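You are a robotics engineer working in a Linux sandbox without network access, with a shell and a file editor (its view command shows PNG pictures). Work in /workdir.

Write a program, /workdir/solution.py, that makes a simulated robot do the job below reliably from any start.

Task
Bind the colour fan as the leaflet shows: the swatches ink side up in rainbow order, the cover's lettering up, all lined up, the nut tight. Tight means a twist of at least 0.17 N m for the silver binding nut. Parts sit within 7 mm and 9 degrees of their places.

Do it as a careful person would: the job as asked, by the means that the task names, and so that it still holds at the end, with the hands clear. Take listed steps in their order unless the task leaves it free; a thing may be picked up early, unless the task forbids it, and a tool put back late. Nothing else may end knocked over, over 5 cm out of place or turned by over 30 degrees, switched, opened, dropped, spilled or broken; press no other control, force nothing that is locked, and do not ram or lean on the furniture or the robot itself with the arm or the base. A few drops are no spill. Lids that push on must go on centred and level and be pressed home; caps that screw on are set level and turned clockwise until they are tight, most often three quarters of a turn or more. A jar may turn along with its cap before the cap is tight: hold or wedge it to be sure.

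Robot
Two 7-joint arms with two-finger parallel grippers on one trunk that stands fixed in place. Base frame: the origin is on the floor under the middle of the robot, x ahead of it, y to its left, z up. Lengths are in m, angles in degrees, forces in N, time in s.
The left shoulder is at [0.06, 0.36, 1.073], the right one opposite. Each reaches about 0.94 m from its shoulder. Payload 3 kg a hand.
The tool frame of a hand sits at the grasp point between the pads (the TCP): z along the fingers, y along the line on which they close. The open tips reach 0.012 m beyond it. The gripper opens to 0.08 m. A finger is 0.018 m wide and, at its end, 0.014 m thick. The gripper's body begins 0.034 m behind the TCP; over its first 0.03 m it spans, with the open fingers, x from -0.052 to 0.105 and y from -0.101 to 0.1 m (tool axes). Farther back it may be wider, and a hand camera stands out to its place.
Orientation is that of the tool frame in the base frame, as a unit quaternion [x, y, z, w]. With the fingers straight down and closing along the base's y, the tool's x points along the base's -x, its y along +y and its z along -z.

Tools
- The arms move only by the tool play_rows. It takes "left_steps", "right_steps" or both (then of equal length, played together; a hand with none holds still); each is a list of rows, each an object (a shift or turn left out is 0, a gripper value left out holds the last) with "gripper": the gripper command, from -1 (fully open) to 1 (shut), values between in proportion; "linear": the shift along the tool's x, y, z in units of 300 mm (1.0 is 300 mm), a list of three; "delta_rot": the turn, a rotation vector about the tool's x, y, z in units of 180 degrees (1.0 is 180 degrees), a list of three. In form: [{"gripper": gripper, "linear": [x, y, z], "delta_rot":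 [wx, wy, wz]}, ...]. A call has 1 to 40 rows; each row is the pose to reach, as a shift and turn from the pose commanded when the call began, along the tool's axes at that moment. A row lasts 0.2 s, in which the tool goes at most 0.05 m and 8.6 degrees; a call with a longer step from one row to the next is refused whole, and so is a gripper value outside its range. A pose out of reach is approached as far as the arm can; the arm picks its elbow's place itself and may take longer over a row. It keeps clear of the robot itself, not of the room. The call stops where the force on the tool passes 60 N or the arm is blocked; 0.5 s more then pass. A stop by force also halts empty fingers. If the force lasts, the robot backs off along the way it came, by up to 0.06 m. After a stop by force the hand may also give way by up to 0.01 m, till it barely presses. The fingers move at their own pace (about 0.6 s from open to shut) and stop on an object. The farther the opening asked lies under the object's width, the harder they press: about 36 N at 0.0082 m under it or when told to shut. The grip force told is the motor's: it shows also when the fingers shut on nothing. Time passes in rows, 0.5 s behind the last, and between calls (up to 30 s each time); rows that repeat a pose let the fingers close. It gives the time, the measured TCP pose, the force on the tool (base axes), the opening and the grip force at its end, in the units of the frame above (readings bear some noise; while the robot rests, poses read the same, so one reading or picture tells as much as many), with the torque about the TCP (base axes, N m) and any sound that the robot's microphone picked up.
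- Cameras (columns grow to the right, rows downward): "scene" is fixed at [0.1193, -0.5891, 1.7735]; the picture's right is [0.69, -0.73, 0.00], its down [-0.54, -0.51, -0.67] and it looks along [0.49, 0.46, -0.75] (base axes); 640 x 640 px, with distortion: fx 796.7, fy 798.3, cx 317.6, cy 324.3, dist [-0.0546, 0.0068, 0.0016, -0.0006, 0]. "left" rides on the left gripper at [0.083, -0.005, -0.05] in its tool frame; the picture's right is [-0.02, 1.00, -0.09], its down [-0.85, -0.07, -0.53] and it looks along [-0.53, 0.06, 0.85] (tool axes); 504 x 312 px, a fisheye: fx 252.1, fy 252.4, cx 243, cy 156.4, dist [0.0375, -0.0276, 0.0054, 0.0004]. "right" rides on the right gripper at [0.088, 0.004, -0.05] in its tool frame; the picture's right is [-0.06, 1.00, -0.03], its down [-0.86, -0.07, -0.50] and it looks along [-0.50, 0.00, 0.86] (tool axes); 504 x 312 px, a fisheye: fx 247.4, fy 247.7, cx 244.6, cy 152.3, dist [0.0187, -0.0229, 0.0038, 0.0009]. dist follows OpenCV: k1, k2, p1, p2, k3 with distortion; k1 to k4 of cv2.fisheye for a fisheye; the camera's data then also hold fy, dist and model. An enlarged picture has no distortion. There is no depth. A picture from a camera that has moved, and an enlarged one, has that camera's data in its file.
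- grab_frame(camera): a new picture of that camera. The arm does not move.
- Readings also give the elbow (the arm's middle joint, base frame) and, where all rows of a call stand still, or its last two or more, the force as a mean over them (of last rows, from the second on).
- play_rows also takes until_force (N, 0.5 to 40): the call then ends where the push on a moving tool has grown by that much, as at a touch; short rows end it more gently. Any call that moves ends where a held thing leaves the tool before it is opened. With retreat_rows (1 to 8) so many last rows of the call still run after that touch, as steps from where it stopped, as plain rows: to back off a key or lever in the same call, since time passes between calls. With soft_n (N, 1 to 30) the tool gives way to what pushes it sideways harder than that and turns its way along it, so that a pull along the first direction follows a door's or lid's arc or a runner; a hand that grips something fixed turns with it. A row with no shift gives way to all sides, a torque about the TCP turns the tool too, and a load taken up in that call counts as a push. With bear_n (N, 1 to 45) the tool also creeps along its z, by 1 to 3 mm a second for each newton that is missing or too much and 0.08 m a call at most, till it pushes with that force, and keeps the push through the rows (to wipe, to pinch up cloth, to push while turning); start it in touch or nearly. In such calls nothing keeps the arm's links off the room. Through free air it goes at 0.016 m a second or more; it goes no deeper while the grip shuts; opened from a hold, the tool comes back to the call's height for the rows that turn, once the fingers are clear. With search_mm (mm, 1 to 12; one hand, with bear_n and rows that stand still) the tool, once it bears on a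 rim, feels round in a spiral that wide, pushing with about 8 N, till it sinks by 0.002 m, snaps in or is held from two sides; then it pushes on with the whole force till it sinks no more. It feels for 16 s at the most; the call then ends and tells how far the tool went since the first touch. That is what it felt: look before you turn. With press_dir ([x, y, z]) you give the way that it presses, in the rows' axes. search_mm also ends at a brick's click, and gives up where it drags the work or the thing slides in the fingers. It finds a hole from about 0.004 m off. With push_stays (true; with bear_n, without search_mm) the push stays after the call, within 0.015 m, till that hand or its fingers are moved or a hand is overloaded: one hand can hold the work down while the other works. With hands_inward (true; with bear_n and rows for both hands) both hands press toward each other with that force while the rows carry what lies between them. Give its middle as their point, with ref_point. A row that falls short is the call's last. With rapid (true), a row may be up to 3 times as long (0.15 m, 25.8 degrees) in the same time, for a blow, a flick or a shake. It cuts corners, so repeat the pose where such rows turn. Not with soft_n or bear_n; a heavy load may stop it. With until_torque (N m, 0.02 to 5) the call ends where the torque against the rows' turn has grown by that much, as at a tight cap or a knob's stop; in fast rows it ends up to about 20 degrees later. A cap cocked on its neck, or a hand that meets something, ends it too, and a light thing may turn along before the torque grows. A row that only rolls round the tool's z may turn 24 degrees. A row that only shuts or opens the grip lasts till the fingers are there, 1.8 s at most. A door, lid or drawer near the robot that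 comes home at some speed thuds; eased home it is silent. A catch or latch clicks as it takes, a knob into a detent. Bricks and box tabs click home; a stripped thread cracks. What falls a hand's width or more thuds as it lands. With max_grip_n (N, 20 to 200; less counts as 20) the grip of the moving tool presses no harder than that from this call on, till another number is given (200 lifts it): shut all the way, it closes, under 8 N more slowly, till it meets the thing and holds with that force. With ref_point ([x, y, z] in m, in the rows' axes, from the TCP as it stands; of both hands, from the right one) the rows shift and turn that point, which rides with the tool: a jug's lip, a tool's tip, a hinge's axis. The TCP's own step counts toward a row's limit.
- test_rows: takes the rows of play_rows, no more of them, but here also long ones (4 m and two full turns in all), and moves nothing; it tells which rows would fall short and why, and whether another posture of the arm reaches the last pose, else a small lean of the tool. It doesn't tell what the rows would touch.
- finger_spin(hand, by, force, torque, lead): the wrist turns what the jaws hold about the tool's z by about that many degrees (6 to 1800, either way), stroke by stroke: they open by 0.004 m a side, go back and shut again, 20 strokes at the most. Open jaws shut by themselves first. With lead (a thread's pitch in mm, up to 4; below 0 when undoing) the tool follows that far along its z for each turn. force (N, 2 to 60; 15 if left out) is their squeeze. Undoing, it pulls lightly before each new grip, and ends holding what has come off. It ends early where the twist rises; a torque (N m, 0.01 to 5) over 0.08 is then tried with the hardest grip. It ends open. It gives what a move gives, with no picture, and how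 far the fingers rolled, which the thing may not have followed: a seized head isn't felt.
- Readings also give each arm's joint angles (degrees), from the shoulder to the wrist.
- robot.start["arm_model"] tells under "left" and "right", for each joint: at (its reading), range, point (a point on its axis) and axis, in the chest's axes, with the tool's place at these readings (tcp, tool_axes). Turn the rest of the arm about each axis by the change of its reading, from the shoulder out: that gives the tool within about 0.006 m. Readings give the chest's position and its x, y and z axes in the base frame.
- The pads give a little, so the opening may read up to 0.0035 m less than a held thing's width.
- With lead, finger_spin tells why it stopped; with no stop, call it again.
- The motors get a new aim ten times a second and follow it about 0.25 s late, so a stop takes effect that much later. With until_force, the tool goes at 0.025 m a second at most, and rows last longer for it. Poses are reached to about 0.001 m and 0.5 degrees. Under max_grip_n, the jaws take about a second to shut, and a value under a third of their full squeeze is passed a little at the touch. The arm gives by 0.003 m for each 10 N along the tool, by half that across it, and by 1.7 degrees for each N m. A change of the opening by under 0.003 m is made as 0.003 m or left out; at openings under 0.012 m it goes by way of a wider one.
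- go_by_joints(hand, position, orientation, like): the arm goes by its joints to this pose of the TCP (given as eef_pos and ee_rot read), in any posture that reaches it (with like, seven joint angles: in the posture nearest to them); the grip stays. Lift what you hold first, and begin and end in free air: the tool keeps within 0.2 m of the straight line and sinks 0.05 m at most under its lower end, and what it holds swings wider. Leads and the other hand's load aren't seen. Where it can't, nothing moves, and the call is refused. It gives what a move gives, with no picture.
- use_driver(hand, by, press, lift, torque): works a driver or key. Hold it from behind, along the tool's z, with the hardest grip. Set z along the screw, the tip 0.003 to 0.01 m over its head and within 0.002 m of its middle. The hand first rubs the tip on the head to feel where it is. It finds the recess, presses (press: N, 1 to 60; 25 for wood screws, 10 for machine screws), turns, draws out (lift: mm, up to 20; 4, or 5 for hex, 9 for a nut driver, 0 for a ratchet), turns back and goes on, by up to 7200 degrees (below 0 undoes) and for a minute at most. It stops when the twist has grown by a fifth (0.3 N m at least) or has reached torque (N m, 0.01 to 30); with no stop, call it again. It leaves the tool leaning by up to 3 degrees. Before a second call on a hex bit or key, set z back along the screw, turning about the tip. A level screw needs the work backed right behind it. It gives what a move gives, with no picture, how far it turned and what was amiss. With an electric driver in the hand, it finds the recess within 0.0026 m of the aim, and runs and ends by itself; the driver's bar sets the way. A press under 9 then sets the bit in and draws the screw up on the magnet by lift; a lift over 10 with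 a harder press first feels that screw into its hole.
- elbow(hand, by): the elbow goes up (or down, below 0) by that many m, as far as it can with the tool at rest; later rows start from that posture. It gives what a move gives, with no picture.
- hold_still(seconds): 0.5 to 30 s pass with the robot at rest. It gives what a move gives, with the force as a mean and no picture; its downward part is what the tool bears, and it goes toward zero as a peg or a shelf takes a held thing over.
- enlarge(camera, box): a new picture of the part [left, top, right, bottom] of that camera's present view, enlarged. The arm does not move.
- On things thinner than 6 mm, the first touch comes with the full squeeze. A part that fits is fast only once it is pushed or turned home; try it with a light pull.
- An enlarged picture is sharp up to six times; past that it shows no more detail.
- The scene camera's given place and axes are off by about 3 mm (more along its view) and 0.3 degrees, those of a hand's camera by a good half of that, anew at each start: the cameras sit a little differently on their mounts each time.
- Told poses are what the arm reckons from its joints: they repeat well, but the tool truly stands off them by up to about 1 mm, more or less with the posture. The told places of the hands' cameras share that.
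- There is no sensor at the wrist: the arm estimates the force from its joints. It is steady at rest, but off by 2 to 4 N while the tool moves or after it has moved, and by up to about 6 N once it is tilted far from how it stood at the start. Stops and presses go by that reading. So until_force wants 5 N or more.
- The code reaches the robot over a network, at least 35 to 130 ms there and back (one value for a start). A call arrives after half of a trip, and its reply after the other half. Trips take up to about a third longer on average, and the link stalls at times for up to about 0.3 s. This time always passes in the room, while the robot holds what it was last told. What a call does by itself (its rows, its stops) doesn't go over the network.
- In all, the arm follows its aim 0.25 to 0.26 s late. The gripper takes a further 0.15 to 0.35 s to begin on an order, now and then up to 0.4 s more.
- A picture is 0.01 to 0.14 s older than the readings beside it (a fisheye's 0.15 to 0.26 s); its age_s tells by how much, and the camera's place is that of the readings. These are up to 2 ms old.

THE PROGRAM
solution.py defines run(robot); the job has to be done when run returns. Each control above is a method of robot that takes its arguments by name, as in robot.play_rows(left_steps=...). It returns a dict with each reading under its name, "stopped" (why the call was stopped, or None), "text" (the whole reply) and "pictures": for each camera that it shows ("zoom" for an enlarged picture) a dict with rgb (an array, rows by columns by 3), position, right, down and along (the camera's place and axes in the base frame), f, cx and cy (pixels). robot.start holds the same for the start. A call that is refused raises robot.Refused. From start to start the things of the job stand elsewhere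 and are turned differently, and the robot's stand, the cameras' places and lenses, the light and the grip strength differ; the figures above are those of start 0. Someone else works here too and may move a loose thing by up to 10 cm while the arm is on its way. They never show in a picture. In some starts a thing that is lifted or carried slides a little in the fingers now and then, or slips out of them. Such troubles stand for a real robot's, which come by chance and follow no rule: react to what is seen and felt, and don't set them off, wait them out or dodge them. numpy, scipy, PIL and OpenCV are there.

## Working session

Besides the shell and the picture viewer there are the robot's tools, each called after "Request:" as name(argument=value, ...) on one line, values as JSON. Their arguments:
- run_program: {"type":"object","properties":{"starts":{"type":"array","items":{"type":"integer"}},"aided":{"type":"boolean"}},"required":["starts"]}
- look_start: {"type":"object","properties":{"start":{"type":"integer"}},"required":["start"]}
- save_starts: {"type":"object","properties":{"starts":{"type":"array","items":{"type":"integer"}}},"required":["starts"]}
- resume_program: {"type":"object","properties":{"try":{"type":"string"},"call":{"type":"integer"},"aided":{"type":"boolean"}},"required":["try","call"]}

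Start 0 reads:
clock: 0.0
left_eef_pos: [0.5061, 0.1513, 1.0686]
left_ee_rot: [-0.002, 1.0, -0.001, 0.0]
left_contact_force: [0.0, 0.0, 0.0]
left_moment: [0.0, 0.0, 0.0]
left_width: 0.08
left_grasp_force: 0.0
left_joint angles: [19.3, -9.1, 5.5, 129.4, 1.1, 59.7, 24.4]
left_elbow: [0.0869, 0.342, 1.3981]
right_eef_pos: [0.444, -0.7413, 0.9754]
right_ee_rot: [0.0, 1.0, 0.0, 0.0]
right_contact_force: [0.0, 0.0, 0.0]
right_moment: [0.0, 0.0, 0.0]
right_width: 0.08
right_grasp_force: 0.0
right_joint angles: [-41.7, 5.7, -3.1, 126.6, 0.4, 47.8, -45.1]
right_elbow: [0.1409, -0.4392, 1.3788]
chest position: [-0.0001, -0.0001, 1.0731]
chest axes: [[1.0, 0.0, 0.0], [0.0, 1.0, 0.0], [0.0, 0.0, 1.0]]
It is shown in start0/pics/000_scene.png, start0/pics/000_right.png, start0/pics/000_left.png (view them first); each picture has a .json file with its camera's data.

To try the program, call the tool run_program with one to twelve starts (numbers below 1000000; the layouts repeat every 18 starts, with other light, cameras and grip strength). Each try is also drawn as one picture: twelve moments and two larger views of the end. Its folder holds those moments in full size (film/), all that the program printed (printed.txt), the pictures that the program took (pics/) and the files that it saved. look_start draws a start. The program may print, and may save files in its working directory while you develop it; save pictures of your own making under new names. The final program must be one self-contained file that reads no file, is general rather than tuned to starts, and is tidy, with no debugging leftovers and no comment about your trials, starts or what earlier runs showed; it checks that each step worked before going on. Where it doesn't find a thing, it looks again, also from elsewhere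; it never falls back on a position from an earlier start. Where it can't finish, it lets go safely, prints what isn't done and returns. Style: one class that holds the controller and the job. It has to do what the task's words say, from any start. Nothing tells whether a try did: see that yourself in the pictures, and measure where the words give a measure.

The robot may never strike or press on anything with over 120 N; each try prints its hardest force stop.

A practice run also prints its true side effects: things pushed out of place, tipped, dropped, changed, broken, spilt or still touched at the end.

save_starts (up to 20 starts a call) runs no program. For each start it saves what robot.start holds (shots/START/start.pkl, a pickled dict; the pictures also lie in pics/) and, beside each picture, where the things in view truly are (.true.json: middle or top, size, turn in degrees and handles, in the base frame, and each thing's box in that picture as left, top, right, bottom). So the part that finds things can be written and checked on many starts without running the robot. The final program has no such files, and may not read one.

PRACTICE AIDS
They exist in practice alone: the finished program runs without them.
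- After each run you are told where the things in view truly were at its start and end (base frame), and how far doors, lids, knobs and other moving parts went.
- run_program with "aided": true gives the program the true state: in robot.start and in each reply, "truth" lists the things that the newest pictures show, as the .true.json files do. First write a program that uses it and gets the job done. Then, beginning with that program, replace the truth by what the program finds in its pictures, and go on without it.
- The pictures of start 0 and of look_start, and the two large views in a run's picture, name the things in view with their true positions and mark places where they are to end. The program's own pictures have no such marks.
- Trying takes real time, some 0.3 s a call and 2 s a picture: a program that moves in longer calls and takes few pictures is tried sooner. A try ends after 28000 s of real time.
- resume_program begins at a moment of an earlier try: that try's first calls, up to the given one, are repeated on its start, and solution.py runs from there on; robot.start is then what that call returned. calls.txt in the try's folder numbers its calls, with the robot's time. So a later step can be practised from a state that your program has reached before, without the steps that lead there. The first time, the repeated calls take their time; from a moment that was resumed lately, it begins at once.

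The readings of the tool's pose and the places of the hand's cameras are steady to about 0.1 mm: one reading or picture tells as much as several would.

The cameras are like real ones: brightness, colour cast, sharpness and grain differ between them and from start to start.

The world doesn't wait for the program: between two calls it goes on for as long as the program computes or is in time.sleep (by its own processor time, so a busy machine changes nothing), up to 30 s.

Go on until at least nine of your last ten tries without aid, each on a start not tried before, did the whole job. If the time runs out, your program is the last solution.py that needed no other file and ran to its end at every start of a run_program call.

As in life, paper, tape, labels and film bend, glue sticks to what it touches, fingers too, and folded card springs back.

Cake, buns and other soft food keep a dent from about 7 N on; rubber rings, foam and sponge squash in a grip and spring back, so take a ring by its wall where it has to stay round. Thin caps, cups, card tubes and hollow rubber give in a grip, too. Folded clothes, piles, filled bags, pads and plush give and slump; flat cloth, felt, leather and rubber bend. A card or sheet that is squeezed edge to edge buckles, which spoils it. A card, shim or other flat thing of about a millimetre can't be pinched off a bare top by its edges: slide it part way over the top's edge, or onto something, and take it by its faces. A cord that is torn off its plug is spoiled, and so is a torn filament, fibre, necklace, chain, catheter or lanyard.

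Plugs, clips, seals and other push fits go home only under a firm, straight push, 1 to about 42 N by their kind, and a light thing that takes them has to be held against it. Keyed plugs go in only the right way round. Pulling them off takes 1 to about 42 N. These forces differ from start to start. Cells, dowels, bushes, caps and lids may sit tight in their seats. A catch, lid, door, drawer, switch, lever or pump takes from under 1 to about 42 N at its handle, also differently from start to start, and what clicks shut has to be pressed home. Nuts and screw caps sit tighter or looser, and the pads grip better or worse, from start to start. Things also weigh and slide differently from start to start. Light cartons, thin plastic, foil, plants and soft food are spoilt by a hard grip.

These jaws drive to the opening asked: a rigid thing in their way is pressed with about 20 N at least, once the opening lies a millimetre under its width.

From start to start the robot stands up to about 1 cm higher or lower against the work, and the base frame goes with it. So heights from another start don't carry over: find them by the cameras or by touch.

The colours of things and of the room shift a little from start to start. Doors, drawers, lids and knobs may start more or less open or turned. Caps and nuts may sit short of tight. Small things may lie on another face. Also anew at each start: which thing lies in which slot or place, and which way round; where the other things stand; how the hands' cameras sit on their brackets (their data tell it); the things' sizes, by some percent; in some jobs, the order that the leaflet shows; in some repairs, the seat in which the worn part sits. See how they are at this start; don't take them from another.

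```bash
cd /workdir; ls -laR . | head -50; for f in start0/pics/*.json; do echo $f; cat $f; echo; done; nproc; free -g
```

```text
.:
total 16
drwxr-xr-x  4 agent agent 4096 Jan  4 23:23 .
drwxr-xr-x 22 root  root  4096 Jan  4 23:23 ..
drwxr-xr-x  2 agent agent 4096 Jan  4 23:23 pics
drwxr-xr-x  3 agent agent 4096 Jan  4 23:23 start0

./pics:
total 8
drwxr-xr-x 2 agent agent 4096 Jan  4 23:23 .
drwxr-xr-x 4 agent agent 4096 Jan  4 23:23 ..

./start0:
total 12
drwxr-xr-x 3 agent agent 4096 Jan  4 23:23 .
drwxr-xr-x 4 agent agent 4096 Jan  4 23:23 ..
drwxr-xr-x 2 agent agent 4096 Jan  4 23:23 pics

./start0/pics:
total 1024
drwxr-xr-x 2 agent agent   4096 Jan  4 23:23 .
drwxr-xr-x 3 agent agent   4096 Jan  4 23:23 ..
-rw-r--r-- 1 agent agent    274 Jan  1  1970 000_left.json
-rw-r--r-- 1 agent agent 211732 Jan  1  1970 000_left.png
-rw-r--r-- 1 agent agent    273 Jan  1  1970 000_right.json
-rw-r--r-- 1 agent agent 245642 Jan  1  1970 000_right.png
-rw-r--r-- 1 agent agent    277 Jan  1  1970 000_scene.json
-rw-r--r-- 1 agent agent 566784 Jan  1  1970 000_scene.png
start0/pics/000_left.json
{"position": [0.4232, 0.1461, 1.1198], "right": [0.0217, 0.9959, 0.0878], "down": [0.8485, -0.0647, 0.5251], "along": [0.5286, 0.0631, -0.8465], "f": 252.1, "cx": 243.0, "cy": 156.4, "fy": 252.4, "dist": [0.0375, -0.0276, 0.0054, 0.0004], "model": "fisheye", "age_s": 0.196}
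start0/pics/000_right.json
{"position": [0.3565, -0.7372, 1.0245], "right": [0.0614, 0.9976, 0.0308], "down": [0.8633, -0.0685, 0.5], "along": [0.5009, -0.0041, -0.8655], "f": 247.4, "cx": 244.6, "cy": 152.3, "fy": 247.7, "dist": [0.0187, -0.0229, 0.0038, 0.0009], "model": "fisheye", "age_s": 0.201}
start0/pics/000_scene.json
{"position": [0.1193, -0.5891, 1.7735], "right": [0.6854, -0.7281, 0.0], "down": [-0.5427, -0.5109, -0.6667], "along": [0.4854, 0.457, -0.7454], "f": 796.7, "cx": 317.6, "cy": 324.3, "fy": 798.3, "dist": [-0.0546, 0.0068, 0.0016, -0.0006, 0], "model": "radial", "age_s": 0.022}
2
               total        used        free      shared  buff/cache   available
Mem:               3           0           3           0           0           3
Swap:              0           0           0
```

View /workdir/start0/pics/000_scene.png

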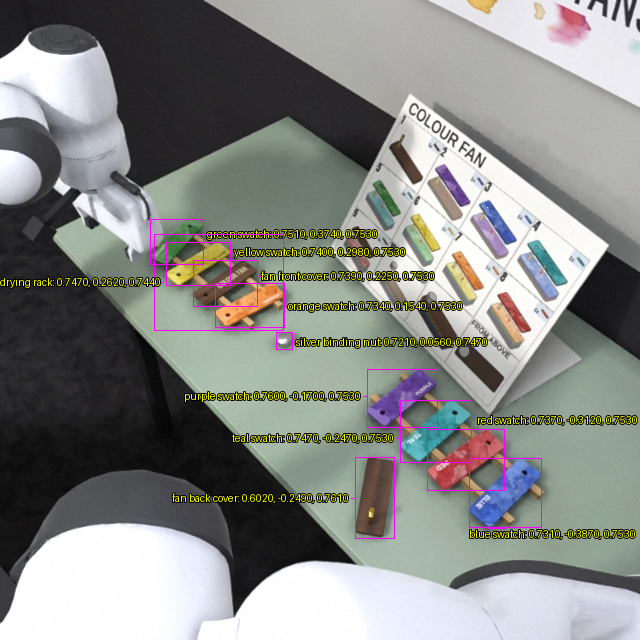

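View /workdir/start0/pics/000_right.png

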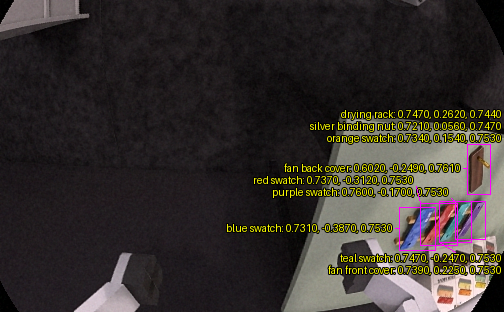

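View /workdir/start0/pics/000_left.png

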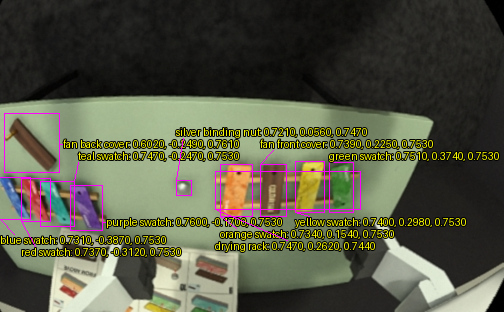

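Request:
save_starts(starts=[0,1,2,3,4,5,6,7,8,9,10,11,12,13,14,15,16,17])

```text
shots/0: start.pkl, pics/000_scene.true.json, pics/000_right.true.json, pics/000_left.true.json
shots/1: start.pkl, pics/000_scene.true.json, pics/000_right.true.json, pics/000_left.true.json
shots/2: start.pkl, pics/000_scene.true.json, pics/000_right.true.json, pics/000_left.true.json
shots/3: start.pkl, pics/000_scene.true.json, pics/000_right.true.json, pics/000_left.true.json
shots/4: start.pkl, pics/000_scene.true.json, pics/000_right.true.json, pics/000_left.true.json
shots/5: start.pkl, pics/000_scene.true.json, pics/000_right.true.json, pics/000_left.true.json
shots/6: start.pkl, pics/000_scene.true.json, pics/000_right.true.json, pics/000_left.true.json
shots/7: start.pkl, pics/000_scene.true.json, pics/000_right.true.json, pics/000_left.true.json
shots/8: start.pkl, pics/000_scene.true.json, pics/000_right.true.json, pics/000_left.true.json
shots/9: start.pkl, pics/000_scene.true.json, pics/000_right.true.json, pics/000_left.true.json
shots/10: start.pkl, pics/000_scene.true.json, pics/000_right.true.json, pics/000_left.true.json
shots/11: start.pkl, pics/000_scene.true.json, pics/000_right.true.json, pics/000_left.true.json
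shots/12: start.pkl, pics/000_scene.true.json, pics/000_right.true.json, pics/000_left.true.json
shots/13: start.pkl, pics/000_scene.true.json, pics/000_right.true.json, pics/000_left.true.json
shots/14: start.pkl, pics/000_scene.true.json, pics/000_right.true.json, pics/000_left.true.json
shots/15: start.pkl, pics/000_scene.true.json, pics/000_right.true.json, pics/000_left.true.json
shots/16: start.pkl, pics/000_scene.true.json, pics/000_right.true.json, pics/000_left.true.json
shots/17: start.pkl, pics/000_scene.true.json, pics/000_right.true.json, pics/000_left.true.json
```

```bash
cd /workdir; ls -R shots/0; cat shots/0/pics/000_scene.true.json; echo; python3 -c "
import pickle
d=pickle.load(open('shots/0/start.pkl','rb'))
for k,v in d.items():
    if k=='pictures':
        for c,p in v.items(): print(c,{a:(b if a!='rgb' else b.shape) for a,b in p.items()})
    else: print(k,repr(v))
"; python3 -c "import cv2,scipy,numpy,sys;print(cv2.__version__,scipy.__version__,numpy.__version__,sys.version)"; pip list 2>/dev/null
```

```text
shots/0:
pics
start.pkl

shots/0/pics:
000_left.json
000_left.png
000_left.true.json
000_right.json
000_right.png
000_right.true.json
000_scene.json
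000_scene.png
000_scene.true.json
{"time_s": 0.0, "things": [{"name": "fan back cover", "centre": [0.602, -0.249, 0.761], "size": [0.124, 0.041, 0.046], "yaw": 33.0, "tilt": 0, "foot_top_z": [0.738, 0.784], "box": [355, 457, 394, 538]}, {"name": "purple swatch", "centre": [0.76, -0.17, 0.753], "size": [0.124, 0.041, 0.003], "yaw": -4.0, "tilt": 0, "foot_top_z": [0.751, 0.754], "box": [367, 369, 437, 427]}, {"name": "blue swatch", "centre": [0.731, -0.387, 0.753], "size": [0.124, 0.041, 0.003], "yaw": 177.0, "tilt": 0, "foot_top_z": [0.751, 0.754], "box": [469, 458, 541, 527]}, {"name": "teal swatch", "centre": [0.747, -0.247, 0.753], "size": [0.124, 0.041, 0.003], "yaw": 177.0, "tilt": 0, "foot_top_z": [0.751, 0.754], "box": [400, 400, 471, 462]}, {"name": "green swatch", "centre": [0.751, 0.374, 0.753], "size": [0.124, 0.041, 0.003], "yaw": -164.0, "tilt": 0, "foot_top_z": [0.751, 0.754], "box": [150, 219, 203, 264]}, {"name": "yellow swatch", "centre": [0.74, 0.298, 0.753], "size": [0.124, 0.041, 0.003], "yaw": -3.0, "tilt": 0, "foot_top_z": [0.751, 0.754], "box": [166, 242, 230, 285]}, {"name": "orange swatch", "centre": [0.734, 0.154, 0.753], "size": [0.124, 0.041, 0.003], "yaw": -11.0, "tilt": 0, "foot_top_z": [0.751, 0.754], "box": [215, 283, 284, 327]}, {"name": "red swatch", "centre": [0.737, -0.312, 0.753], "size": [0.124, 0.041, 0.003], "yaw": 170.0, "tilt": 0, "foot_top_z": [0.751, 0.754], "box": [427, 429, 504, 490]}, {"name": "fan front cover", "centre": [0.739, 0.225, 0.753], "size": [0.124, 0.041, 0.004], "yaw": -1.0, "tilt": 0, "foot_top_z": [0.751, 0.755], "box": [193, 260, 257, 306]}, {"name": "silver binding nut", "centre": [0.721, 0.056, 0.747], "size": [0.026, 0.026, 0.019], "yaw": -83.0, "tilt": 0, "foot_top_z": [0.738, 0.756], "box": [276, 332, 292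, 349]}, {"name": "drying rack", "centre": [0.747, 0.262, 0.744], "size": [0.292, 0.076, 0.013], "yaw": -93.0, "tilt": 0, "foot_top_z": [0.738, 0.751], "box": [154, 234, 283, 330]}]}
stopped None
text 'clock: 0.0\nleft_eef_pos: [0.5061, 0.1513, 1.0686]\nleft_ee_rot: [-0.002, 1.0, -0.001, 0.0]\nleft_contact_force: [0.0, 0.0, 0.0]\nleft_moment: [0.0, 0.0, 0.0]\nleft_width: 0.08\nleft_grasp_force: 0.0\nleft_joint angles: [19.3, -9.1, 5.5, 129.4, 1.1, 59.7, 24.4]\nleft_elbow: [0.0869, 0.342, 1.3981]\nright_eef_pos: [0.444, -0.7413, 0.9754]\nright_ee_rot: [0.0, 1.0, 0.0, 0.0]\nright_contact_force: [0.0, 0.0, 0.0]\nright_moment: [0.0, 0.0, 0.0]\nright_width: 0.08\nright_grasp_force: 0.0\nright_joint angles: [-41.7, 5.7, -3.1, 126.6, 0.4, 47.8, -45.1]\nright_elbow: [0.1409, -0.4392, 1.3788]\nchest position: [-0.0001, -0.0001, 1.0731]\nchest axes: [[1.0, 0.0, 0.0], [0.0, 1.0, 0.0], [0.0, 0.0, 1.0]]'
clock 0.0
left_eef_pos [0.5061, 0.1513, 1.0686]
left_ee_rot [-0.002, 1.0, -0.001, 0.0]
left_contact_force [0.0, 0.0, 0.0]
left_moment [0.0, 0.0, 0.0]
left_width 0.08
left_grasp_force 0.0
left_joint angles [19.3, -9.1, 5.5, 129.4, 1.1, 59.7, 24.4]
left_elbow [0.0869, 0.342, 1.3981]
right_eef_pos [0.444, -0.7413, 0.9754]
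right_ee_rot [0.0, 1.0, 0.0, 0.0]
right_contact_force [0.0, 0.0, 0.0]
right_moment [0.0, 0.0, 0.0]
right_width 0.08
right_grasp_force 0.0
right_joint angles [-41.7, 5.7, -3.1, 126.6, 0.4, 47.8, -45.1]
right_elbow [0.1409, -0.4392, 1.3788]
chest position [-0.0001, -0.0001, 1.0731]
chest axes [[1.0, 0.0, 0.0], [0.0, 1.0, 0.0], [0.0, 0.0, 1.0]]
scene {'position': array([ 0.1193, -0.5891,  1.7735]), 'right': array([ 0.6854, -0.7281,  0.    ]), 'down': array([-0.5427, -0.5109, -0.6667]), 'along': array([ 0.4854,  0.457 , -0.7454]), 'f': 796.7, 'cx': 317.6, 'cy': 324.3, 'fy': 798.3, 'dist': array([-0.0546,  0.0068,  0.0016, -0.0006,  0.    ]), 'model': 'radial', 'age_s': 0.022, 'rgb': (640, 640, 3)}
right {'position': array([ 0.3565, -0.7372,  1.0245]), 'right': array([0.0614, 0.9976, 0.0308]), 'down': array([ 0.8633, -0.0685,  0.5   ]), 'along': array([ 0.5009, -0.0041, -0.8655]), 'f': 247.4, 'cx': 244.6, 'cy': 152.3, 'fy': 247.7, 'dist': array([ 0.0187, -0.0229,  0.0038,  0.0009]), 'model': 'fisheye', 'age_s': 0.201, 'rgb': (312, 504, 3)}
left {'position': array([0.4232, 0.1461, 1.1198]), 'right': array([0.0217, 0.9959, 0.0878]), 'down': array([ 0.8485, -0.0647,  0.5251]), 'along': array([ 0.5286,  0.0631, -0.8465]), 'f': 252.1, 'cx': 243.0, 'cy': 156.4, 'fy': 252.4, 'dist': array([ 0.0375, -0.0276,  0.0054,  0.0004]), 'model': 'fisheye', 'age_s': 0.196, 'rgb': (312, 504, 3)}
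arm_model {'left': {'at': [19.35, -9.14, 5.49, 129.41, 1.1, 59.71, 24.45], 'range': [[-164.0, 164.0], [-99.0, 99.0], [-164.0, 164.0], [6.0, 174.0], [-164.0, 164.0], [-33.0, 179.0], [-209.0, 119.0]], 'point': [[0.06, 0.36, 0.0], [0.06, 0.36, 0.0], [0.0126, 0.3766, 0.312], [0.0865, 0.3423, 0.325], [0.4261, 0.1876, 0.2025], [0.4261, 0.1876, 0.2025], [0.5063, 0.1514, 0.0955]], 'axis': [[0.0, 0.0, -1.0], [0.3313, 0.9435, 0.0], [0.1499, -0.0526, -0.9873], [0.419, 0.9079, 0.0152], [-0.7871, 0.3548, 0.5046], [0.4102, 0.912, -0.0014], [0.0008, 0.0012, 1.0]], 'slides': [False, False, False, False, False, False, False], 'tcp': [0.5062, 0.1513, -0.0045], 'tool_axes': [[-1.0, -0.004, 0.0008], [-0.004, 1.0, -0.0012], [-0.0008, -0.0012, -1.0]]}, 'right': {'at': [-41.72, 5.66, -3.12, 126.55, 0.42, 47.79, -45.1], 'range': [[-164.0, 164.0], [-99.0, 99.0], [-164.0, 164.0], [6.0, 174.0], [-164.0, 164.0], [-33.0, 179.0], [-209.0, 119.0]], 'point': [[0.06, -0.36, 0.0], [0.06, -0.36, 0.0], [0.0832, -0.3807, 0.3145], [0.1414, -0.4386, 0.3063], [0.3818, -0.679, 0.1095], [0.3818, -0.679, 0.1095], [0.4439, -0.7413, 0.0025]], 'axis': [[0.0, 0.0, 1.0], [0.6655, 0.7464, 0.0], [0.0736, -0.0656, 0.9951], [0.7049, 0.7093, -0.0054], [0.5229, -0.5247, -0.6717], [0.7084, 0.7058, 0.0], [0.0001, -0.0001, -1.0]], 'slides': [False, False, False, False, False, False, False], 'tcp': [0.4439, -0.7413, -0.0975], 'tool_axes': [[-1.0, 0.0, -0.0001], [0.0, 1.0, -0.0001], [0.0001, -0.0001, -1.0]]}}
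4.12.0 1.16.1 2.3.5 3.13.15 (main, Aug  5 2026, 12:25:43) [GCC 15.3.0]
```

```bash
cd /workdir; mkdir -p view; cat > t_sheet.py <<'E'
import pickle,json,numpy as np,cv2
ims=[]
for s in range(18):
    d=pickle.load(open(f'shots/{s}/start.pkl','rb'))
    im=d['pictures']['scene']['rgb'][:,:,::-1].copy()
    cv2.putText(im,str(s),(10,30),0,1,(0,255,255),2)
    ims.append(im)
    th={}
    for c in ['scene','left','right']:
        for t in json.load(open(f'shots/{s}/pics/000_{c}.true.json'))['things']:
            th[(t['name'],tuple(t['centre']))]=t
    print('==',s,d['left_eef_pos'],d['left_ee_rot'],d['right_eef_pos'],d['right_ee_rot'],d['pictures']['scene']['position'],d['chest position'])
    for t in th.values(): print('   ',t['name'],t['centre'],t['size'],t['yaw'],t['tilt'],t['foot_top_z'])
for k in range(3):
    cv2.imwrite(f'view/sheet{k}.png',np.vstack([np.hstack(ims[6*k:6*k+3]),np.hstack(ims[6*k+3:6*k+6])]))
E
python3 t_sheet.py
```

```text
== 0 [0.5061, 0.1513, 1.0686] [-0.002, 1.0, -0.001, 0.0] [0.444, -0.7413, 0.9754] [0.0, 1.0, 0.0, 0.0] [ 0.1193 -0.5891  1.7735] [-0.0001, -0.0001, 1.0731]
    fan back cover [0.602, -0.249, 0.761] [0.124, 0.041, 0.046] 33.0 0 [0.738, 0.784]
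    purple swatch [0.76, -0.17, 0.753] [0.124, 0.041, 0.003] -4.0 0 [0.751, 0.754]
    blue swatch [0.731, -0.387, 0.753] [0.124, 0.041, 0.003] 177.0 0 [0.751, 0.754]
    teal swatch [0.747, -0.247, 0.753] [0.124, 0.041, 0.003] 177.0 0 [0.751, 0.754]
    green swatch [0.751, 0.374, 0.753] [0.124, 0.041, 0.003] -164.0 0 [0.751, 0.754]
    yellow swatch [0.74, 0.298, 0.753] [0.124, 0.041, 0.003] -3.0 0 [0.751, 0.754]
    orange swatch [0.734, 0.154, 0.753] [0.124, 0.041, 0.003] -11.0 0 [0.751, 0.754]
    red swatch [0.737, -0.312, 0.753] [0.124, 0.041, 0.003] 170.0 0 [0.751, 0.754]
    fan front cover [0.739, 0.225, 0.753] [0.124, 0.041, 0.004] -1.0 0 [0.751, 0.755]
    silver binding nut [0.721, 0.056, 0.747] [0.026, 0.026, 0.019] -83.0 0 [0.738, 0.756]
    drying rack [0.747, 0.262, 0.744] [0.292, 0.076, 0.013] -93.0 0 [0.738, 0.751]
== 1 [0.497, 0.1805, 1.0512] [0.001, 1.0, 0.0, 0.0] [0.5017, -0.261, 1.0226] [0.0, 1.0, 0.0, 0.0] [0.3817 0.2025 1.7511] [0.0001, -0.0002, 1.0729]
    fan back cover [0.598, -0.114, 0.754] [0.119, 0.04, 0.044] -64.0 0 [0.732, 0.776]
    purple swatch [0.715, -0.125, 0.746] [0.119, 0.04, 0.003] -21.0 0 [0.745, 0.748]
    blue swatch [0.596, 0.393, 0.746] [0.119, 0.04, 0.003] 19.0 0 [0.745, 0.748]
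    teal swatch [0.663, 0.2, 0.733] [0.119, 0.04, 0.003] 19.0 0 [0.732, 0.735]
    green swatch [0.731, -0.189, 0.746] [0.119, 0.04, 0.003] -1.0 0 [0.745, 0.748]
    yellow swatch [0.618, 0.33, 0.746] [0.119, 0.04, 0.003] 19.0 0 [0.745, 0.748]
    orange swatch [0.729, -0.256, 0.746] [0.119, 0.04, 0.003] -1.0 12 [0.732, 0.759]
    red swatch [0.641, 0.267, 0.746] [0.119, 0.04, 0.003] 20.0 12 [0.732, 0.76]
    fan front cover [0.732, -0.041, 0.747] [0.119, 0.04, 0.004] -13.0 0 [0.745, 0.749]
    silver binding nut [0.611, -0.322, 0.74] [0.025, 0.025, 0.018] -1.0 0 [0.732, 0.749]
    drying rack [0.602, 0.349, 0.738] [0.269, 0.07, 0.013] -89.0 0 [0.732, 0.745]
    drying rack [0.716, -0.137, 0.738] [0.269, 0.07, 0.013] -103.0 0 [0.732, 0.745]
== 2 [0.6604, 0.1375, 1.0863] [0.0, 1.0, 0.0, 0.0] [0.5568, -0.3307, 1.0276] [0.0, 1.0, 0.0, 0.0] [0.3898 0.6546 1.4365] [-0.0, 0.0, 1.073]
    fan back cover [0.808, -0.012, 0.767] [0.118, 0.039, 0.044] -63.0 0 [0.744, 0.789]
    purple swatch [0.777, -0.39, 0.76] [0.118, 0.039, 0.003] 23.0 0 [0.759, 0.762]
    blue swatch [0.762, -0.323, 0.76] [0.118, 0.039, 0.003] -173.0 0 [0.759, 0.762]
    teal swatch [0.817, 0.273, 0.76] [0.118, 0.039, 0.003] 11.0 0 [0.759, 0.762]
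    green swatch [0.728, -0.182, 0.76] [0.118, 0.039, 0.003] -175.0 0 [0.759, 0.762]
    yellow swatch [0.827, 0.135, 0.76] [0.118, 0.039, 0.003] -179.0 0 [0.759, 0.762]
    orange swatch [0.74, -0.257, 0.76] [0.118, 0.039, 0.003] 14.0 0 [0.759, 0.762]
    red swatch [0.818, 0.348, 0.76] [0.118, 0.039, 0.003] 175.0 0 [0.759, 0.762]
    fan front cover [0.824, 0.204, 0.761] [0.118, 0.039, 0.004] -167.0 0 [0.759, 0.763]
    silver binding nut [0.705, -0.019, 0.753] [0.025, 0.025, 0.018] -38.0 0 [0.744, 0.762]
    drying rack [0.754, -0.289, 0.752] [0.284, 0.074, 0.014] -76.0 0 [0.744, 0.759]
    drying rack [0.826, 0.241, 0.752] [0.284, 0.074, 0.014] -85.0 0 [0.744, 0.759]
== 3 [0.5271, 0.2031, 1.0356] [0.0, 1.0, 0.0, 0.0] [0.5217, -0.2272, 0.9997] [0.0, 1.0, 0.0, 0.0] [ 0.5479 -0.5729  1.6213] [-0.0, -0.0, 1.0729]
    fan back cover [0.865, 0.008, 0.761] [0.112, 0.037, 0.042] 69.0 0 [0.74, 0.782]
    purple swatch [0.73, 0.226, 0.756] [0.112, 0.037, 0.003] -176.0 0 [0.755, 0.758]
    blue swatch [0.737, 0.155, 0.756] [0.112, 0.037, 0.003] 18.0 0 [0.755, 0.758]
    teal swatch [0.742, 0.073, 0.756] [0.112, 0.037, 0.003] -139.0 0 [0.755, 0.758]
    green swatch [0.724, 0.298, 0.756] [0.112, 0.037, 0.003] -1.0 0 [0.755, 0.758]
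    yellow swatch [0.664, -0.179, 0.756] [0.112, 0.037, 0.003] -171.0 0 [0.755, 0.758]
    orange swatch [0.694, -0.398, 0.756] [0.112, 0.037, 0.003] -173.0 0 [0.755, 0.758]
    red swatch [0.687, -0.323, 0.756] [0.112, 0.037, 0.003] -2.0 0 [0.755, 0.758]
    fan front cover [0.681, -0.25, 0.757] [0.112, 0.037, 0.004] -178.0 0 [0.755, 0.759]
    silver binding nut [0.739, -0.049, 0.748] [0.023, 0.023, 0.017] -25.0 0 [0.74, 0.757]
    drying rack [0.686, -0.288, 0.748] [0.298, 0.078, 0.015] -82.0 0 [0.74, 0.755]
    drying rack [0.74, 0.189, 0.748] [0.298, 0.078, 0.015] -86.0 0 [0.74, 0.755]
== 4 [0.5168, 0.2716, 1.0837] [0.0, 1.0, 0.0, 0.0] [0.5118, -0.1801, 0.9945] [0.0, 1.0, 0.0, 0.0] [0.5417 0.73   1.4781] [-0.0001, 0.0001, 1.073]
    fan back cover [0.625, 0.208, 0.766] [0.125, 0.042, 0.047] -126.0 0 [0.742, 0.789]
    purple swatch [0.787, -0.162, 0.759] [0.125, 0.042, 0.003] -21.0 0 [0.757, 0.76]
    blue swatch [0.821, 0.35, 0.756] [0.125, 0.042, 0.003] -14.0 11 [0.742, 0.771]
    teal swatch [0.771, 0.16, 0.744] [0.125, 0.042, 0.003] -13.0 0 [0.742, 0.745]
    green swatch [0.788, -0.221, 0.759] [0.125, 0.042, 0.003] -11.0 0 [0.757, 0.76]
    yellow swatch [0.805, 0.287, 0.759] [0.125, 0.042, 0.003] -14.0 0 [0.757, 0.76]
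    orange swatch [0.775, -0.285, 0.754] [0.125, 0.042, 0.003] -8.0 29 [0.742, 0.765]
    red swatch [0.789, 0.224, 0.759] [0.125, 0.042, 0.003] -14.0 0 [0.757, 0.76]
    fan front cover [0.813, -0.094, 0.759] [0.125, 0.042, 0.004] -11.0 0 [0.757, 0.761]
    silver binding nut [0.698, 0.08, 0.752] [0.026, 0.026, 0.019] -172.0 0 [0.742, 0.761]
    drying rack [0.782, -0.146, 0.75] [0.259, 0.068, 0.015] -98.0 0 [0.742, 0.757]
    drying rack [0.775, 0.319, 0.75] [0.259, 0.068, 0.015] -92.0 0 [0.742, 0.757]
== 5 [0.5222, 0.0231, 1.051] [0.0, 1.0, 0.0, 0.0] [0.4727, -0.3578, 1.0071] [0.0, 1.0, 0.0, 0.0] [0.4874 0.6287 1.4309] [0.0001, 0.0, 1.073]
    fan back cover [0.602, -0.078, 0.757] [0.122, 0.041, 0.046] -84.0 0 [0.734, 0.779]
    purple swatch [0.698, 0.205, 0.75] [0.122, 0.041, 0.003] -3.0 0 [0.748, 0.751]
    blue swatch [0.628, -0.308, 0.75] [0.122, 0.041, 0.003] -3.0 0 [0.748, 0.751]
    teal swatch [0.7, 0.131, 0.75] [0.122, 0.041, 0.003] 5.0 0 [0.748, 0.751]
    green swatch [0.696, 0.275, 0.75] [0.122, 0.041, 0.003] -5.0 0 [0.748, 0.751]
    yellow swatch [0.634, -0.239, 0.75] [0.122, 0.041, 0.003] -9.0 0 [0.748, 0.751]
    orange swatch [0.625, -0.379, 0.75] [0.122, 0.041, 0.003] 13.0 0 [0.748, 0.751]
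    red swatch [0.703, 0.07, 0.75] [0.122, 0.041, 0.003] 10.0 0 [0.748, 0.751]
    fan front cover [0.624, -0.451, 0.75] [0.122, 0.041, 0.004] 5.0 0 [0.748, 0.752]
    silver binding nut [0.812, -0.331, 0.743] [0.025, 0.025, 0.018] 121.0 0 [0.734, 0.752]
    drying rack [0.635, -0.345, 0.741] [0.283, 0.074, 0.014] -93.0 0 [0.734, 0.748]
    drying rack [0.704, 0.171, 0.741] [0.283, 0.074, 0.014] -88.0 0 [0.734, 0.748]
== 6 [0.4307, 0.5569, 1.0035] [0.0, 1.0, 0.0, 0.0] [0.4955, -0.4614, 0.9979] [0.0, 1.0, 0.0, 0.0] [0.3499 0.5821 1.7357] [0.0001, -0.0002, 1.0728]
    fan back cover [0.72, -0.151, 0.758] [0.122, 0.041, 0.046] -36.0 0 [0.735, 0.781]
    purple swatch [0.679, -0.307, 0.752] [0.122, 0.041, 0.003] -22.0 0 [0.75, 0.753]
    blue swatch [0.774, 0.216, 0.747] [0.122, 0.041, 0.003] 12.0 10 [0.735, 0.759]
    teal swatch [0.826, 0.031, 0.752] [0.122, 0.041, 0.003] 18.0 0 [0.75, 0.753]
    green swatch [0.655, -0.367, 0.752] [0.122, 0.041, 0.003] -22.0 0 [0.75, 0.753]
    yellow swatch [0.788, 0.152, 0.752] [0.122, 0.041, 0.003] 12.0 0 [0.75, 0.753]
    orange swatch [0.63, -0.428, 0.752] [0.122, 0.041, 0.003] -22.0 0 [0.75, 0.753]
    red swatch [0.802, 0.088, 0.752] [0.122, 0.041, 0.003] 12.0 0 [0.75, 0.753]
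    fan front cover [0.702, -0.247, 0.747] [0.122, 0.041, 0.004] -22.0 29 [0.735, 0.758]
    silver binding nut [0.793, -0.339, 0.744] [0.025, 0.025, 0.018] -82.0 0 [0.735, 0.753]
    drying rack [0.661, -0.383, 0.742] [0.262, 0.068, 0.015] -112.0 0 [0.735, 0.75]
== 7 [0.5378, 0.2053, 0.9723] [0.0, 1.0, 0.0, 0.0] [0.5909, -0.3536, 1.0513] [0.001, 1.0, 0.0, 0.0] [0.4913 0.6963 1.3321] [-0.0001, -0.0001, 1.0729]
    fan back cover [0.766, 0.079, 0.756] [0.128, 0.043, 0.048] 83.0 0 [0.732, 0.779]
    purple swatch [0.698, -0.171, 0.747] [0.128, 0.043, 0.003] 15.0 0 [0.746, 0.749]
    blue swatch [0.685, 0.293, 0.741] [0.128, 0.043, 0.003] -13.0 7 [0.732, 0.751]
    teal swatch [0.643, 0.098, 0.747] [0.128, 0.043, 0.003] -12.0 0 [0.746, 0.749]
    green swatch [0.715, -0.236, 0.747] [0.128, 0.043, 0.003] 15.0 0 [0.746, 0.749]
    yellow swatch [0.67, 0.228, 0.745] [0.128, 0.043, 0.003] -13.0 10 [0.732, 0.758]
    orange swatch [0.716, -0.289, 0.747] [0.128, 0.043, 0.003] 8.0 0 [0.746, 0.749]
    red swatch [0.657, 0.163, 0.747] [0.128, 0.043, 0.003] -12.0 0 [0.746, 0.749]
    fan front cover [0.671, -0.113, 0.748] [0.128, 0.043, 0.004] 13.0 0 [0.746, 0.75]
    silver binding nut [0.844, -0.067, 0.741] [0.027, 0.027, 0.019] -168.0 0 [0.732, 0.751]
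    drying rack [0.635, 0.184, 0.739] [0.267, 0.069, 0.014] -70.0 0 [0.732, 0.746]
    drying rack [0.687, -0.204, 0.739] [0.267, 0.069, 0.014] -63.0 0 [0.732, 0.746]
== 8 [0.5459, 0.1905, 1.0379] [0.0, 1.0, -0.001, 0.001] [0.5383, -0.2796, 1.0362] [-0.001, 1.0, 0.0, 0.0] [ 0.4787 -0.5764  1.5897] [-0.0, 0.0001, 1.0729]
    fan back cover [0.635, 0.196, 0.76] [0.114, 0.038, 0.043] -35.0 0 [0.738, 0.781]
    purple swatch [0.802, 0.298, 0.755] [0.114, 0.038, 0.003] 168.0 0 [0.753, 0.756]
    blue swatch [0.763, 0.153, 0.755] [0.114, 0.038, 0.003] 157.0 0 [0.753, 0.756]
    teal swatch [0.825, 0.369, 0.755] [0.114, 0.038, 0.003] 165.0 0 [0.753, 0.756]
    green swatch [0.83, -0.269, 0.755] [0.114, 0.038, 0.003] -168.0 0 [0.753, 0.756]
    yellow swatch [0.783, -0.042, 0.755] [0.114, 0.038, 0.003] -171.0 0 [0.753, 0.756]
    orange swatch [0.815, -0.196, 0.755] [0.114, 0.038, 0.003] 16.0 0 [0.753, 0.756]
    red swatch [0.779, 0.218, 0.755] [0.114, 0.038, 0.003] -11.0 0 [0.753, 0.756]
    fan front cover [0.803, -0.123, 0.755] [0.114, 0.038, 0.004] 172.0 0 [0.753, 0.757]
    silver binding nut [0.64, -0.315, 0.747] [0.024, 0.024, 0.017] 98.0 0 [0.738, 0.755]
    drying rack [0.797, 0.258, 0.746] [0.301, 0.079, 0.015] -106.0 0 [0.738, 0.753]
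    drying rack [0.813, -0.155, 0.746] [0.301, 0.079, 0.015] -79.0 0 [0.738, 0.753]
== 9 [0.5013, 0.2607, 1.0373] [0.0, 1.0, 0.0, 0.0] [0.4939, -0.2476, 1.0879] [0.0, 1.0, 0.0, 0.0] [0.4511 0.5234 1.61  ] [-0.0001, 0.0, 1.0729]
    fan back cover [0.684, 0.27, 0.772] [0.126, 0.042, 0.047] -75.0 0 [0.749, 0.796]
    purple swatch [0.828, 0.167, 0.764] [0.126, 0.042, 0.003] 2.0 0 [0.762, 0.765]
    blue swatch [0.825, 0.312, 0.764] [0.126, 0.042, 0.003] 1.0 0 [0.762, 0.765]
    teal swatch [0.829, 0.105, 0.764] [0.126, 0.042, 0.003] 1.0 0 [0.762, 0.765]
    green swatch [0.778, -0.246, 0.764] [0.126, 0.042, 0.003] -1.0 0 [0.762, 0.765]
    yellow swatch [0.813, 0.224, 0.764] [0.126, 0.042, 0.003] -5.0 0 [0.762, 0.765]
    orange swatch [0.788, -0.385, 0.759] [0.126, 0.042, 0.003] 0.0 8 [0.749, 0.769]
    red swatch [0.803, -0.296, 0.764] [0.126, 0.042, 0.003] -3.0 0 [0.762, 0.765]
    fan front cover [0.785, -0.177, 0.763] [0.126, 0.042, 0.004] 1.0 18 [0.749, 0.777]
    silver binding nut [0.724, 0.059, 0.758] [0.026, 0.026, 0.019] -61.0 0 [0.749, 0.767]
    drying rack [0.835, 0.178, 0.755] [0.276, 0.072, 0.014] -100.0 0 [0.749, 0.762]
== 10 [0.5949, 0.226, 1.0287] [0.0, 1.0, 0.0, 0.0] [0.6098, -0.2439, 1.0575] [-0.001, 1.0, -0.001, -0.001] [0.5058 0.6868 1.5361] [0.0, -0.0, 1.0731]
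    fan back cover [0.748, 0.01, 0.767] [0.123, 0.041, 0.046] -31.0 0 [0.744, 0.79]
    purple swatch [0.803, 0.202, 0.76] [0.123, 0.041, 0.003] 156.0 0 [0.759, 0.762]
    blue swatch [0.767, -0.162, 0.76] [0.123, 0.041, 0.003] 163.0 0 [0.759, 0.762]
    teal swatch [0.88, 0.413, 0.76] [0.123, 0.041, 0.003] 171.0 0 [0.759, 0.762]
    green swatch [0.855, 0.35, 0.76] [0.123, 0.041, 0.003] 158.0 0 [0.759, 0.762]
    yellow swatch [0.767, -0.229, 0.76] [0.123, 0.041, 0.003] 170.0 0 [0.759, 0.762]
    orange swatch [0.755, -0.377, 0.76] [0.123, 0.041, 0.003] -11.0 0 [0.759, 0.762]
    red swatch [0.763, -0.306, 0.76] [0.123, 0.041, 0.003] 180.0 0 [0.759, 0.762]
    fan front cover [0.832, 0.273, 0.761] [0.123, 0.041, 0.004] 170.0 0 [0.759, 0.763]
    silver binding nut [0.772, 0.13, 0.754] [0.026, 0.026, 0.018] -36.0 0 [0.744, 0.763]
    drying rack [0.77, -0.271, 0.752] [0.294, 0.077, 0.015] -94.0 0 [0.744, 0.759]
    drying rack [0.845, 0.309, 0.752] [0.294, 0.077, 0.015] -108.0 0 [0.744, 0.759]
== 11 [0.573, 0.268, 0.9943] [0.0, 1.0, 0.0, 0.0] [0.5022, -0.1982, 1.0026] [0.0, 1.0, 0.0, 0.0] [0.5455 1.1135 1.5652] [0.0001, 0.0, 1.0728]
    fan back cover [0.626, 0.059, 0.771] [0.13, 0.043, 0.049] -93.0 0 [0.747, 0.795]
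    purple swatch [0.732, -0.076, 0.761] [0.13, 0.043, 0.003] 4.0 10 [0.747, 0.774]
    blue swatch [0.811, 0.377, 0.759] [0.13, 0.043, 0.003] -19.0 9 [0.747, 0.771]
    teal swatch [0.746, 0.182, 0.761] [0.13, 0.043, 0.003] -19.0 10 [0.747, 0.774]
    green swatch [0.738, -0.144, 0.76] [0.13, 0.043, 0.003] 4.0 10 [0.747, 0.772]
    yellow swatch [0.79, 0.312, 0.763] [0.13, 0.043, 0.003] -18.0 0 [0.761, 0.764]
    orange swatch [0.743, -0.213, 0.759] [0.13, 0.043, 0.003] 4.0 9 [0.747, 0.771]
    red swatch [0.768, 0.247, 0.763] [0.13, 0.043, 0.003] -18.0 0 [0.761, 0.764]
    fan front cover [0.727, -0.004, 0.76] [0.13, 0.043, 0.004] 6.0 32 [0.747, 0.773]
    silver binding nut [0.821, 0.098, 0.757] [0.027, 0.027, 0.019] 133.0 0 [0.747, 0.766]
    drying rack [0.769, 0.296, 0.754] [0.275, 0.072, 0.014] -77.0 0 [0.747, 0.761]
    drying rack [0.791, -0.139, 0.754] [0.275, 0.072, 0.014] -80.0 0 [0.747, 0.761]
== 12 [0.5284, 0.2033, 0.9878] [-0.001, 1.0, 0.0, 0.0] [0.5356, -0.1767, 0.9759] [0.0, 1.0, 0.0, 0.0] [-0.3544 -1.3405  2.1845] [0.0, 0.0002, 1.0731]
    fan back cover [0.633, -0.168, 0.759] [0.115, 0.038, 0.043] 50.0 0 [0.737, 0.78]
    purple swatch [0.78, -0.211, 0.754] [0.115, 0.038, 0.003] 15.0 0 [0.752, 0.755]
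    blue swatch [0.655, 0.196, 0.754] [0.115, 0.038, 0.003] -1.0 0 [0.752, 0.755]
    teal swatch [0.662, 0.269, 0.754] [0.115, 0.038, 0.003] -176.0 0 [0.752, 0.755]
    green swatch [0.665, 0.343, 0.754] [0.115, 0.038, 0.003] 1.0 0 [0.752, 0.755]
    yellow swatch [0.777, -0.275, 0.754] [0.115, 0.038, 0.003] 7.0 0 [0.752, 0.755]
    orange swatch [0.769, -0.132, 0.754] [0.115, 0.038, 0.003] 7.0 0 [0.752, 0.755]
    red swatch [0.774, -0.062, 0.754] [0.115, 0.038, 0.003] 0.0 0 [0.752, 0.755]
    fan front cover [0.648, 0.126, 0.754] [0.115, 0.038, 0.004] 10.0 0 [0.752, 0.756]
    silver binding nut [0.711, 0.061, 0.746] [0.024, 0.024, 0.017] -147.0 0 [0.737, 0.754]
    drying rack [0.659, 0.233, 0.745] [0.288, 0.075, 0.015] -97.0 0 [0.737, 0.752]
    drying rack [0.778, -0.17, 0.745] [0.288, 0.075, 0.015] -87.0 0 [0.737, 0.752]
== 13 [0.5167, 0.2652, 1.0557] [0.0, 1.0, 0.0, -0.001] [0.5578, -0.2207, 1.0543] [0.0, 1.0, 0.0, 0.0] [0.4149 0.0819 1.818 ] [-0.0001, -0.0, 1.073]
    fan back cover [0.755, 0.019, 0.757] [0.112, 0.037, 0.042] 41.0 0 [0.736, 0.778]
    purple swatch [0.778, 0.286, 0.751] [0.112, 0.037, 0.003] -15.0 0 [0.75, 0.753]
    blue swatch [0.803, 0.439, 0.751] [0.112, 0.037, 0.003] 173.0 0 [0.75, 0.753]
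    teal swatch [0.773, -0.186, 0.751] [0.112, 0.037, 0.003] 145.0 0 [0.75, 0.753]
    green swatch [0.806, -0.118, 0.751] [0.112, 0.037, 0.003] 135.0 0 [0.75, 0.753]
    yellow swatch [0.736, -0.246, 0.751] [0.112, 0.037, 0.003] 142.0 0 [0.75, 0.753]
    orange swatch [0.701, -0.322, 0.751] [0.112, 0.037, 0.003] 171.0 0 [0.75, 0.753]
    red swatch [0.768, 0.208, 0.751] [0.112, 0.037, 0.003] -172.0 0 [0.75, 0.753]
    fan front cover [0.789, 0.358, 0.752] [0.112, 0.037, 0.004] 146.0 0 [0.75, 0.753]
    silver binding nut [0.672, 0.211, 0.744] [0.023, 0.023, 0.017] -13.0 0 [0.736, 0.753]
    drying rack [0.757, -0.22, 0.743] [0.302, 0.079, 0.014] -118.0 0 [0.736, 0.75]
    drying rack [0.791, 0.322, 0.743] [0.302, 0.079, 0.014] -99.0 0 [0.736, 0.75]
== 14 [0.3343, 0.6775, 0.9788] [0.001, 1.0, 0.0, 0.0] [0.3964, -0.6108, 0.9796] [0.0, 1.0, 0.0, 0.0] [0.2697 1.0107 1.5002] [-0.0, 0.0, 1.0732]
    fan back cover [0.729, 0.197, 0.754] [0.124, 0.041, 0.046] -160.0 0 [0.73, 0.777]
    purple swatch [0.81, -0.093, 0.746] [0.124, 0.041, 0.003] 5.0 0 [0.745, 0.748]
    blue swatch [0.73, 0.537, 0.732] [0.124, 0.041, 0.003] 13.0 0 [0.73, 0.734]
    teal swatch [0.771, 0.318, 0.746] [0.124, 0.041, 0.003] 18.0 0 [0.745, 0.748]
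    green swatch [0.816, -0.164, 0.742] [0.124, 0.041, 0.003] 4.0 9 [0.73, 0.753]
    yellow swatch [0.746, 0.467, 0.741] [0.124, 0.041, 0.003] 13.0 8 [0.73, 0.752]
    orange swatch [0.821, -0.236, 0.732] [0.124, 0.041, 0.003] 5.0 0 [0.73, 0.734]
    red swatch [0.761, 0.397, 0.746] [0.124, 0.041, 0.003] 13.0 0 [0.745, 0.748]
    fan front cover [0.804, -0.022, 0.747] [0.124, 0.041, 0.004] 5.0 0 [0.745, 0.749]
    silver binding nut [0.617, 0.393, 0.74] [0.026, 0.026, 0.019] 94.0 0 [0.73, 0.749]
== 15 [0.5897, 0.317, 1.0541] [0.001, 1.0, 0.0, 0.0] [0.5752, -0.1128, 1.0762] [0.0, 1.0, 0.0, 0.0] [ 0.7006 -0.6472  1.3431] [-0.0001, -0.0, 1.073]
    fan back cover [0.682, 0.282, 0.765] [0.128, 0.043, 0.048] -84.0 0 [0.741, 0.789]
    purple swatch [0.791, -0.034, 0.756] [0.128, 0.043, 0.003] -3.0 0 [0.754, 0.758]
    blue swatch [0.82, 0.395, 0.756] [0.128, 0.043, 0.003] 7.0 0 [0.754, 0.757]
    teal swatch [0.84, 0.197, 0.75] [0.128, 0.043, 0.003] 17.0 7 [0.741, 0.76]
    green swatch [0.788, -0.104, 0.756] [0.128, 0.043, 0.003] -3.0 0 [0.754, 0.758]
    yellow swatch [0.824, 0.314, 0.756] [0.128, 0.043, 0.003] 6.0 0 [0.754, 0.758]
    orange swatch [0.784, -0.173, 0.756] [0.128, 0.043, 0.003] -3.0 0 [0.754, 0.758]
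    red swatch [0.837, 0.257, 0.753] [0.128, 0.043, 0.003] 6.0 9 [0.741, 0.765]
    fan front cover [0.795, 0.035, 0.756] [0.128, 0.043, 0.004] -3.0 12 [0.741, 0.772]
    silver binding nut [0.874, 0.102, 0.751] [0.027, 0.027, 0.019] -68.0 0 [0.741, 0.76]
    drying rack [0.769, -0.076, 0.748] [0.278, 0.073, 0.013] -84.0 0 [0.741, 0.754]
    drying rack [0.845, 0.336, 0.748] [0.278, 0.073, 0.013] -55.0 0 [0.741, 0.754]
== 16 [0.6222, 0.1761, 1.0617] [-0.001, 1.0, 0.0, -0.001] [0.4559, -0.2931, 1.0842] [0.0, 1.0, 0.0, 0.0] [ 0.1718 -0.5705  1.9355] [0.0001, -0.0, 1.0729]
    fan back cover [0.77, -0.087, 0.767] [0.124, 0.041, 0.046] 62.0 0 [0.744, 0.791]
    purple swatch [0.766, 0.201, 0.759] [0.124, 0.041, 0.003] 13.0 0 [0.758, 0.761]
    blue swatch [0.761, 0.272, 0.754] [0.124, 0.041, 0.003] 12.0 8 [0.744, 0.764]
    teal swatch [0.805, 0.064, 0.757] [0.124, 0.041, 0.003] 11.0 11 [0.744, 0.77]
    green swatch [0.78, 0.114, 0.759] [0.124, 0.041, 0.003] 12.0 0 [0.758, 0.761]
    yellow swatch [0.713, -0.315, 0.759] [0.124, 0.041, 0.003] 32.0 0 [0.758, 0.761]
    orange swatch [0.782, -0.437, 0.759] [0.124, 0.041, 0.003] 25.0 0 [0.758, 0.761]
    red swatch [0.767, -0.361, 0.759] [0.124, 0.041, 0.003] 14.0 0 [0.758, 0.761]
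    fan front cover [0.691, -0.242, 0.746] [0.124, 0.041, 0.004] 27.0 0 [0.744, 0.748]
    silver binding nut [0.615, -0.063, 0.754] [0.026, 0.026, 0.019] -150.0 0 [0.744, 0.763]
    drying rack [0.788, 0.145, 0.751] [0.284, 0.074, 0.014] -43.0 0 [0.744, 0.758]
== 17 [0.5007, 0.233, 1.0102] [0.001, 1.0, 0.001, -0.001] [0.5708, -0.2908, 1.0499] [-0.001, 1.0, 0.0, 0.001] [0.5149 0.7096 1.4018] [0.0, -0.0, 1.0731]
    fan back cover [0.732, -0.067, 0.767] [0.111, 0.037, 0.041] -99.0 0 [0.746, 0.787]
    purple swatch [0.836, -0.27, 0.762] [0.111, 0.037, 0.003] 10.0 0 [0.761, 0.764]
    blue swatch [0.829, -0.411, 0.762] [0.111, 0.037, 0.003] -171.0 0 [0.761, 0.764]
    teal swatch [0.829, 0.143, 0.762] [0.111, 0.037, 0.003] -166.0 0 [0.761, 0.764]
    green swatch [0.822, 0.217, 0.762] [0.111, 0.037, 0.003] -178.0 0 [0.761, 0.764]
    yellow swatch [0.834, -0.344, 0.762] [0.111, 0.037, 0.003] -170.0 0 [0.761, 0.764]
    orange swatch [0.821, 0.287, 0.762] [0.111, 0.037, 0.003] 20.0 0 [0.761, 0.764]
    red swatch [0.848, -0.19, 0.762] [0.111, 0.037, 0.003] 2.0 0 [0.761, 0.764]
    fan front cover [0.839, 0.063, 0.763] [0.111, 0.037, 0.004] -173.0 0 [0.761, 0.765]
    silver binding nut [0.674, -0.292, 0.754] [0.023, 0.023, 0.017] -125.0 0 [0.746, 0.763]
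    drying rack [0.841, -0.303, 0.754] [0.299, 0.078, 0.015] -92.0 0 [0.746, 0.761]
    drying rack [0.834, 0.179, 0.754] [0.299, 0.078, 0.015] -85.0 0 [0.746, 0.761]
```

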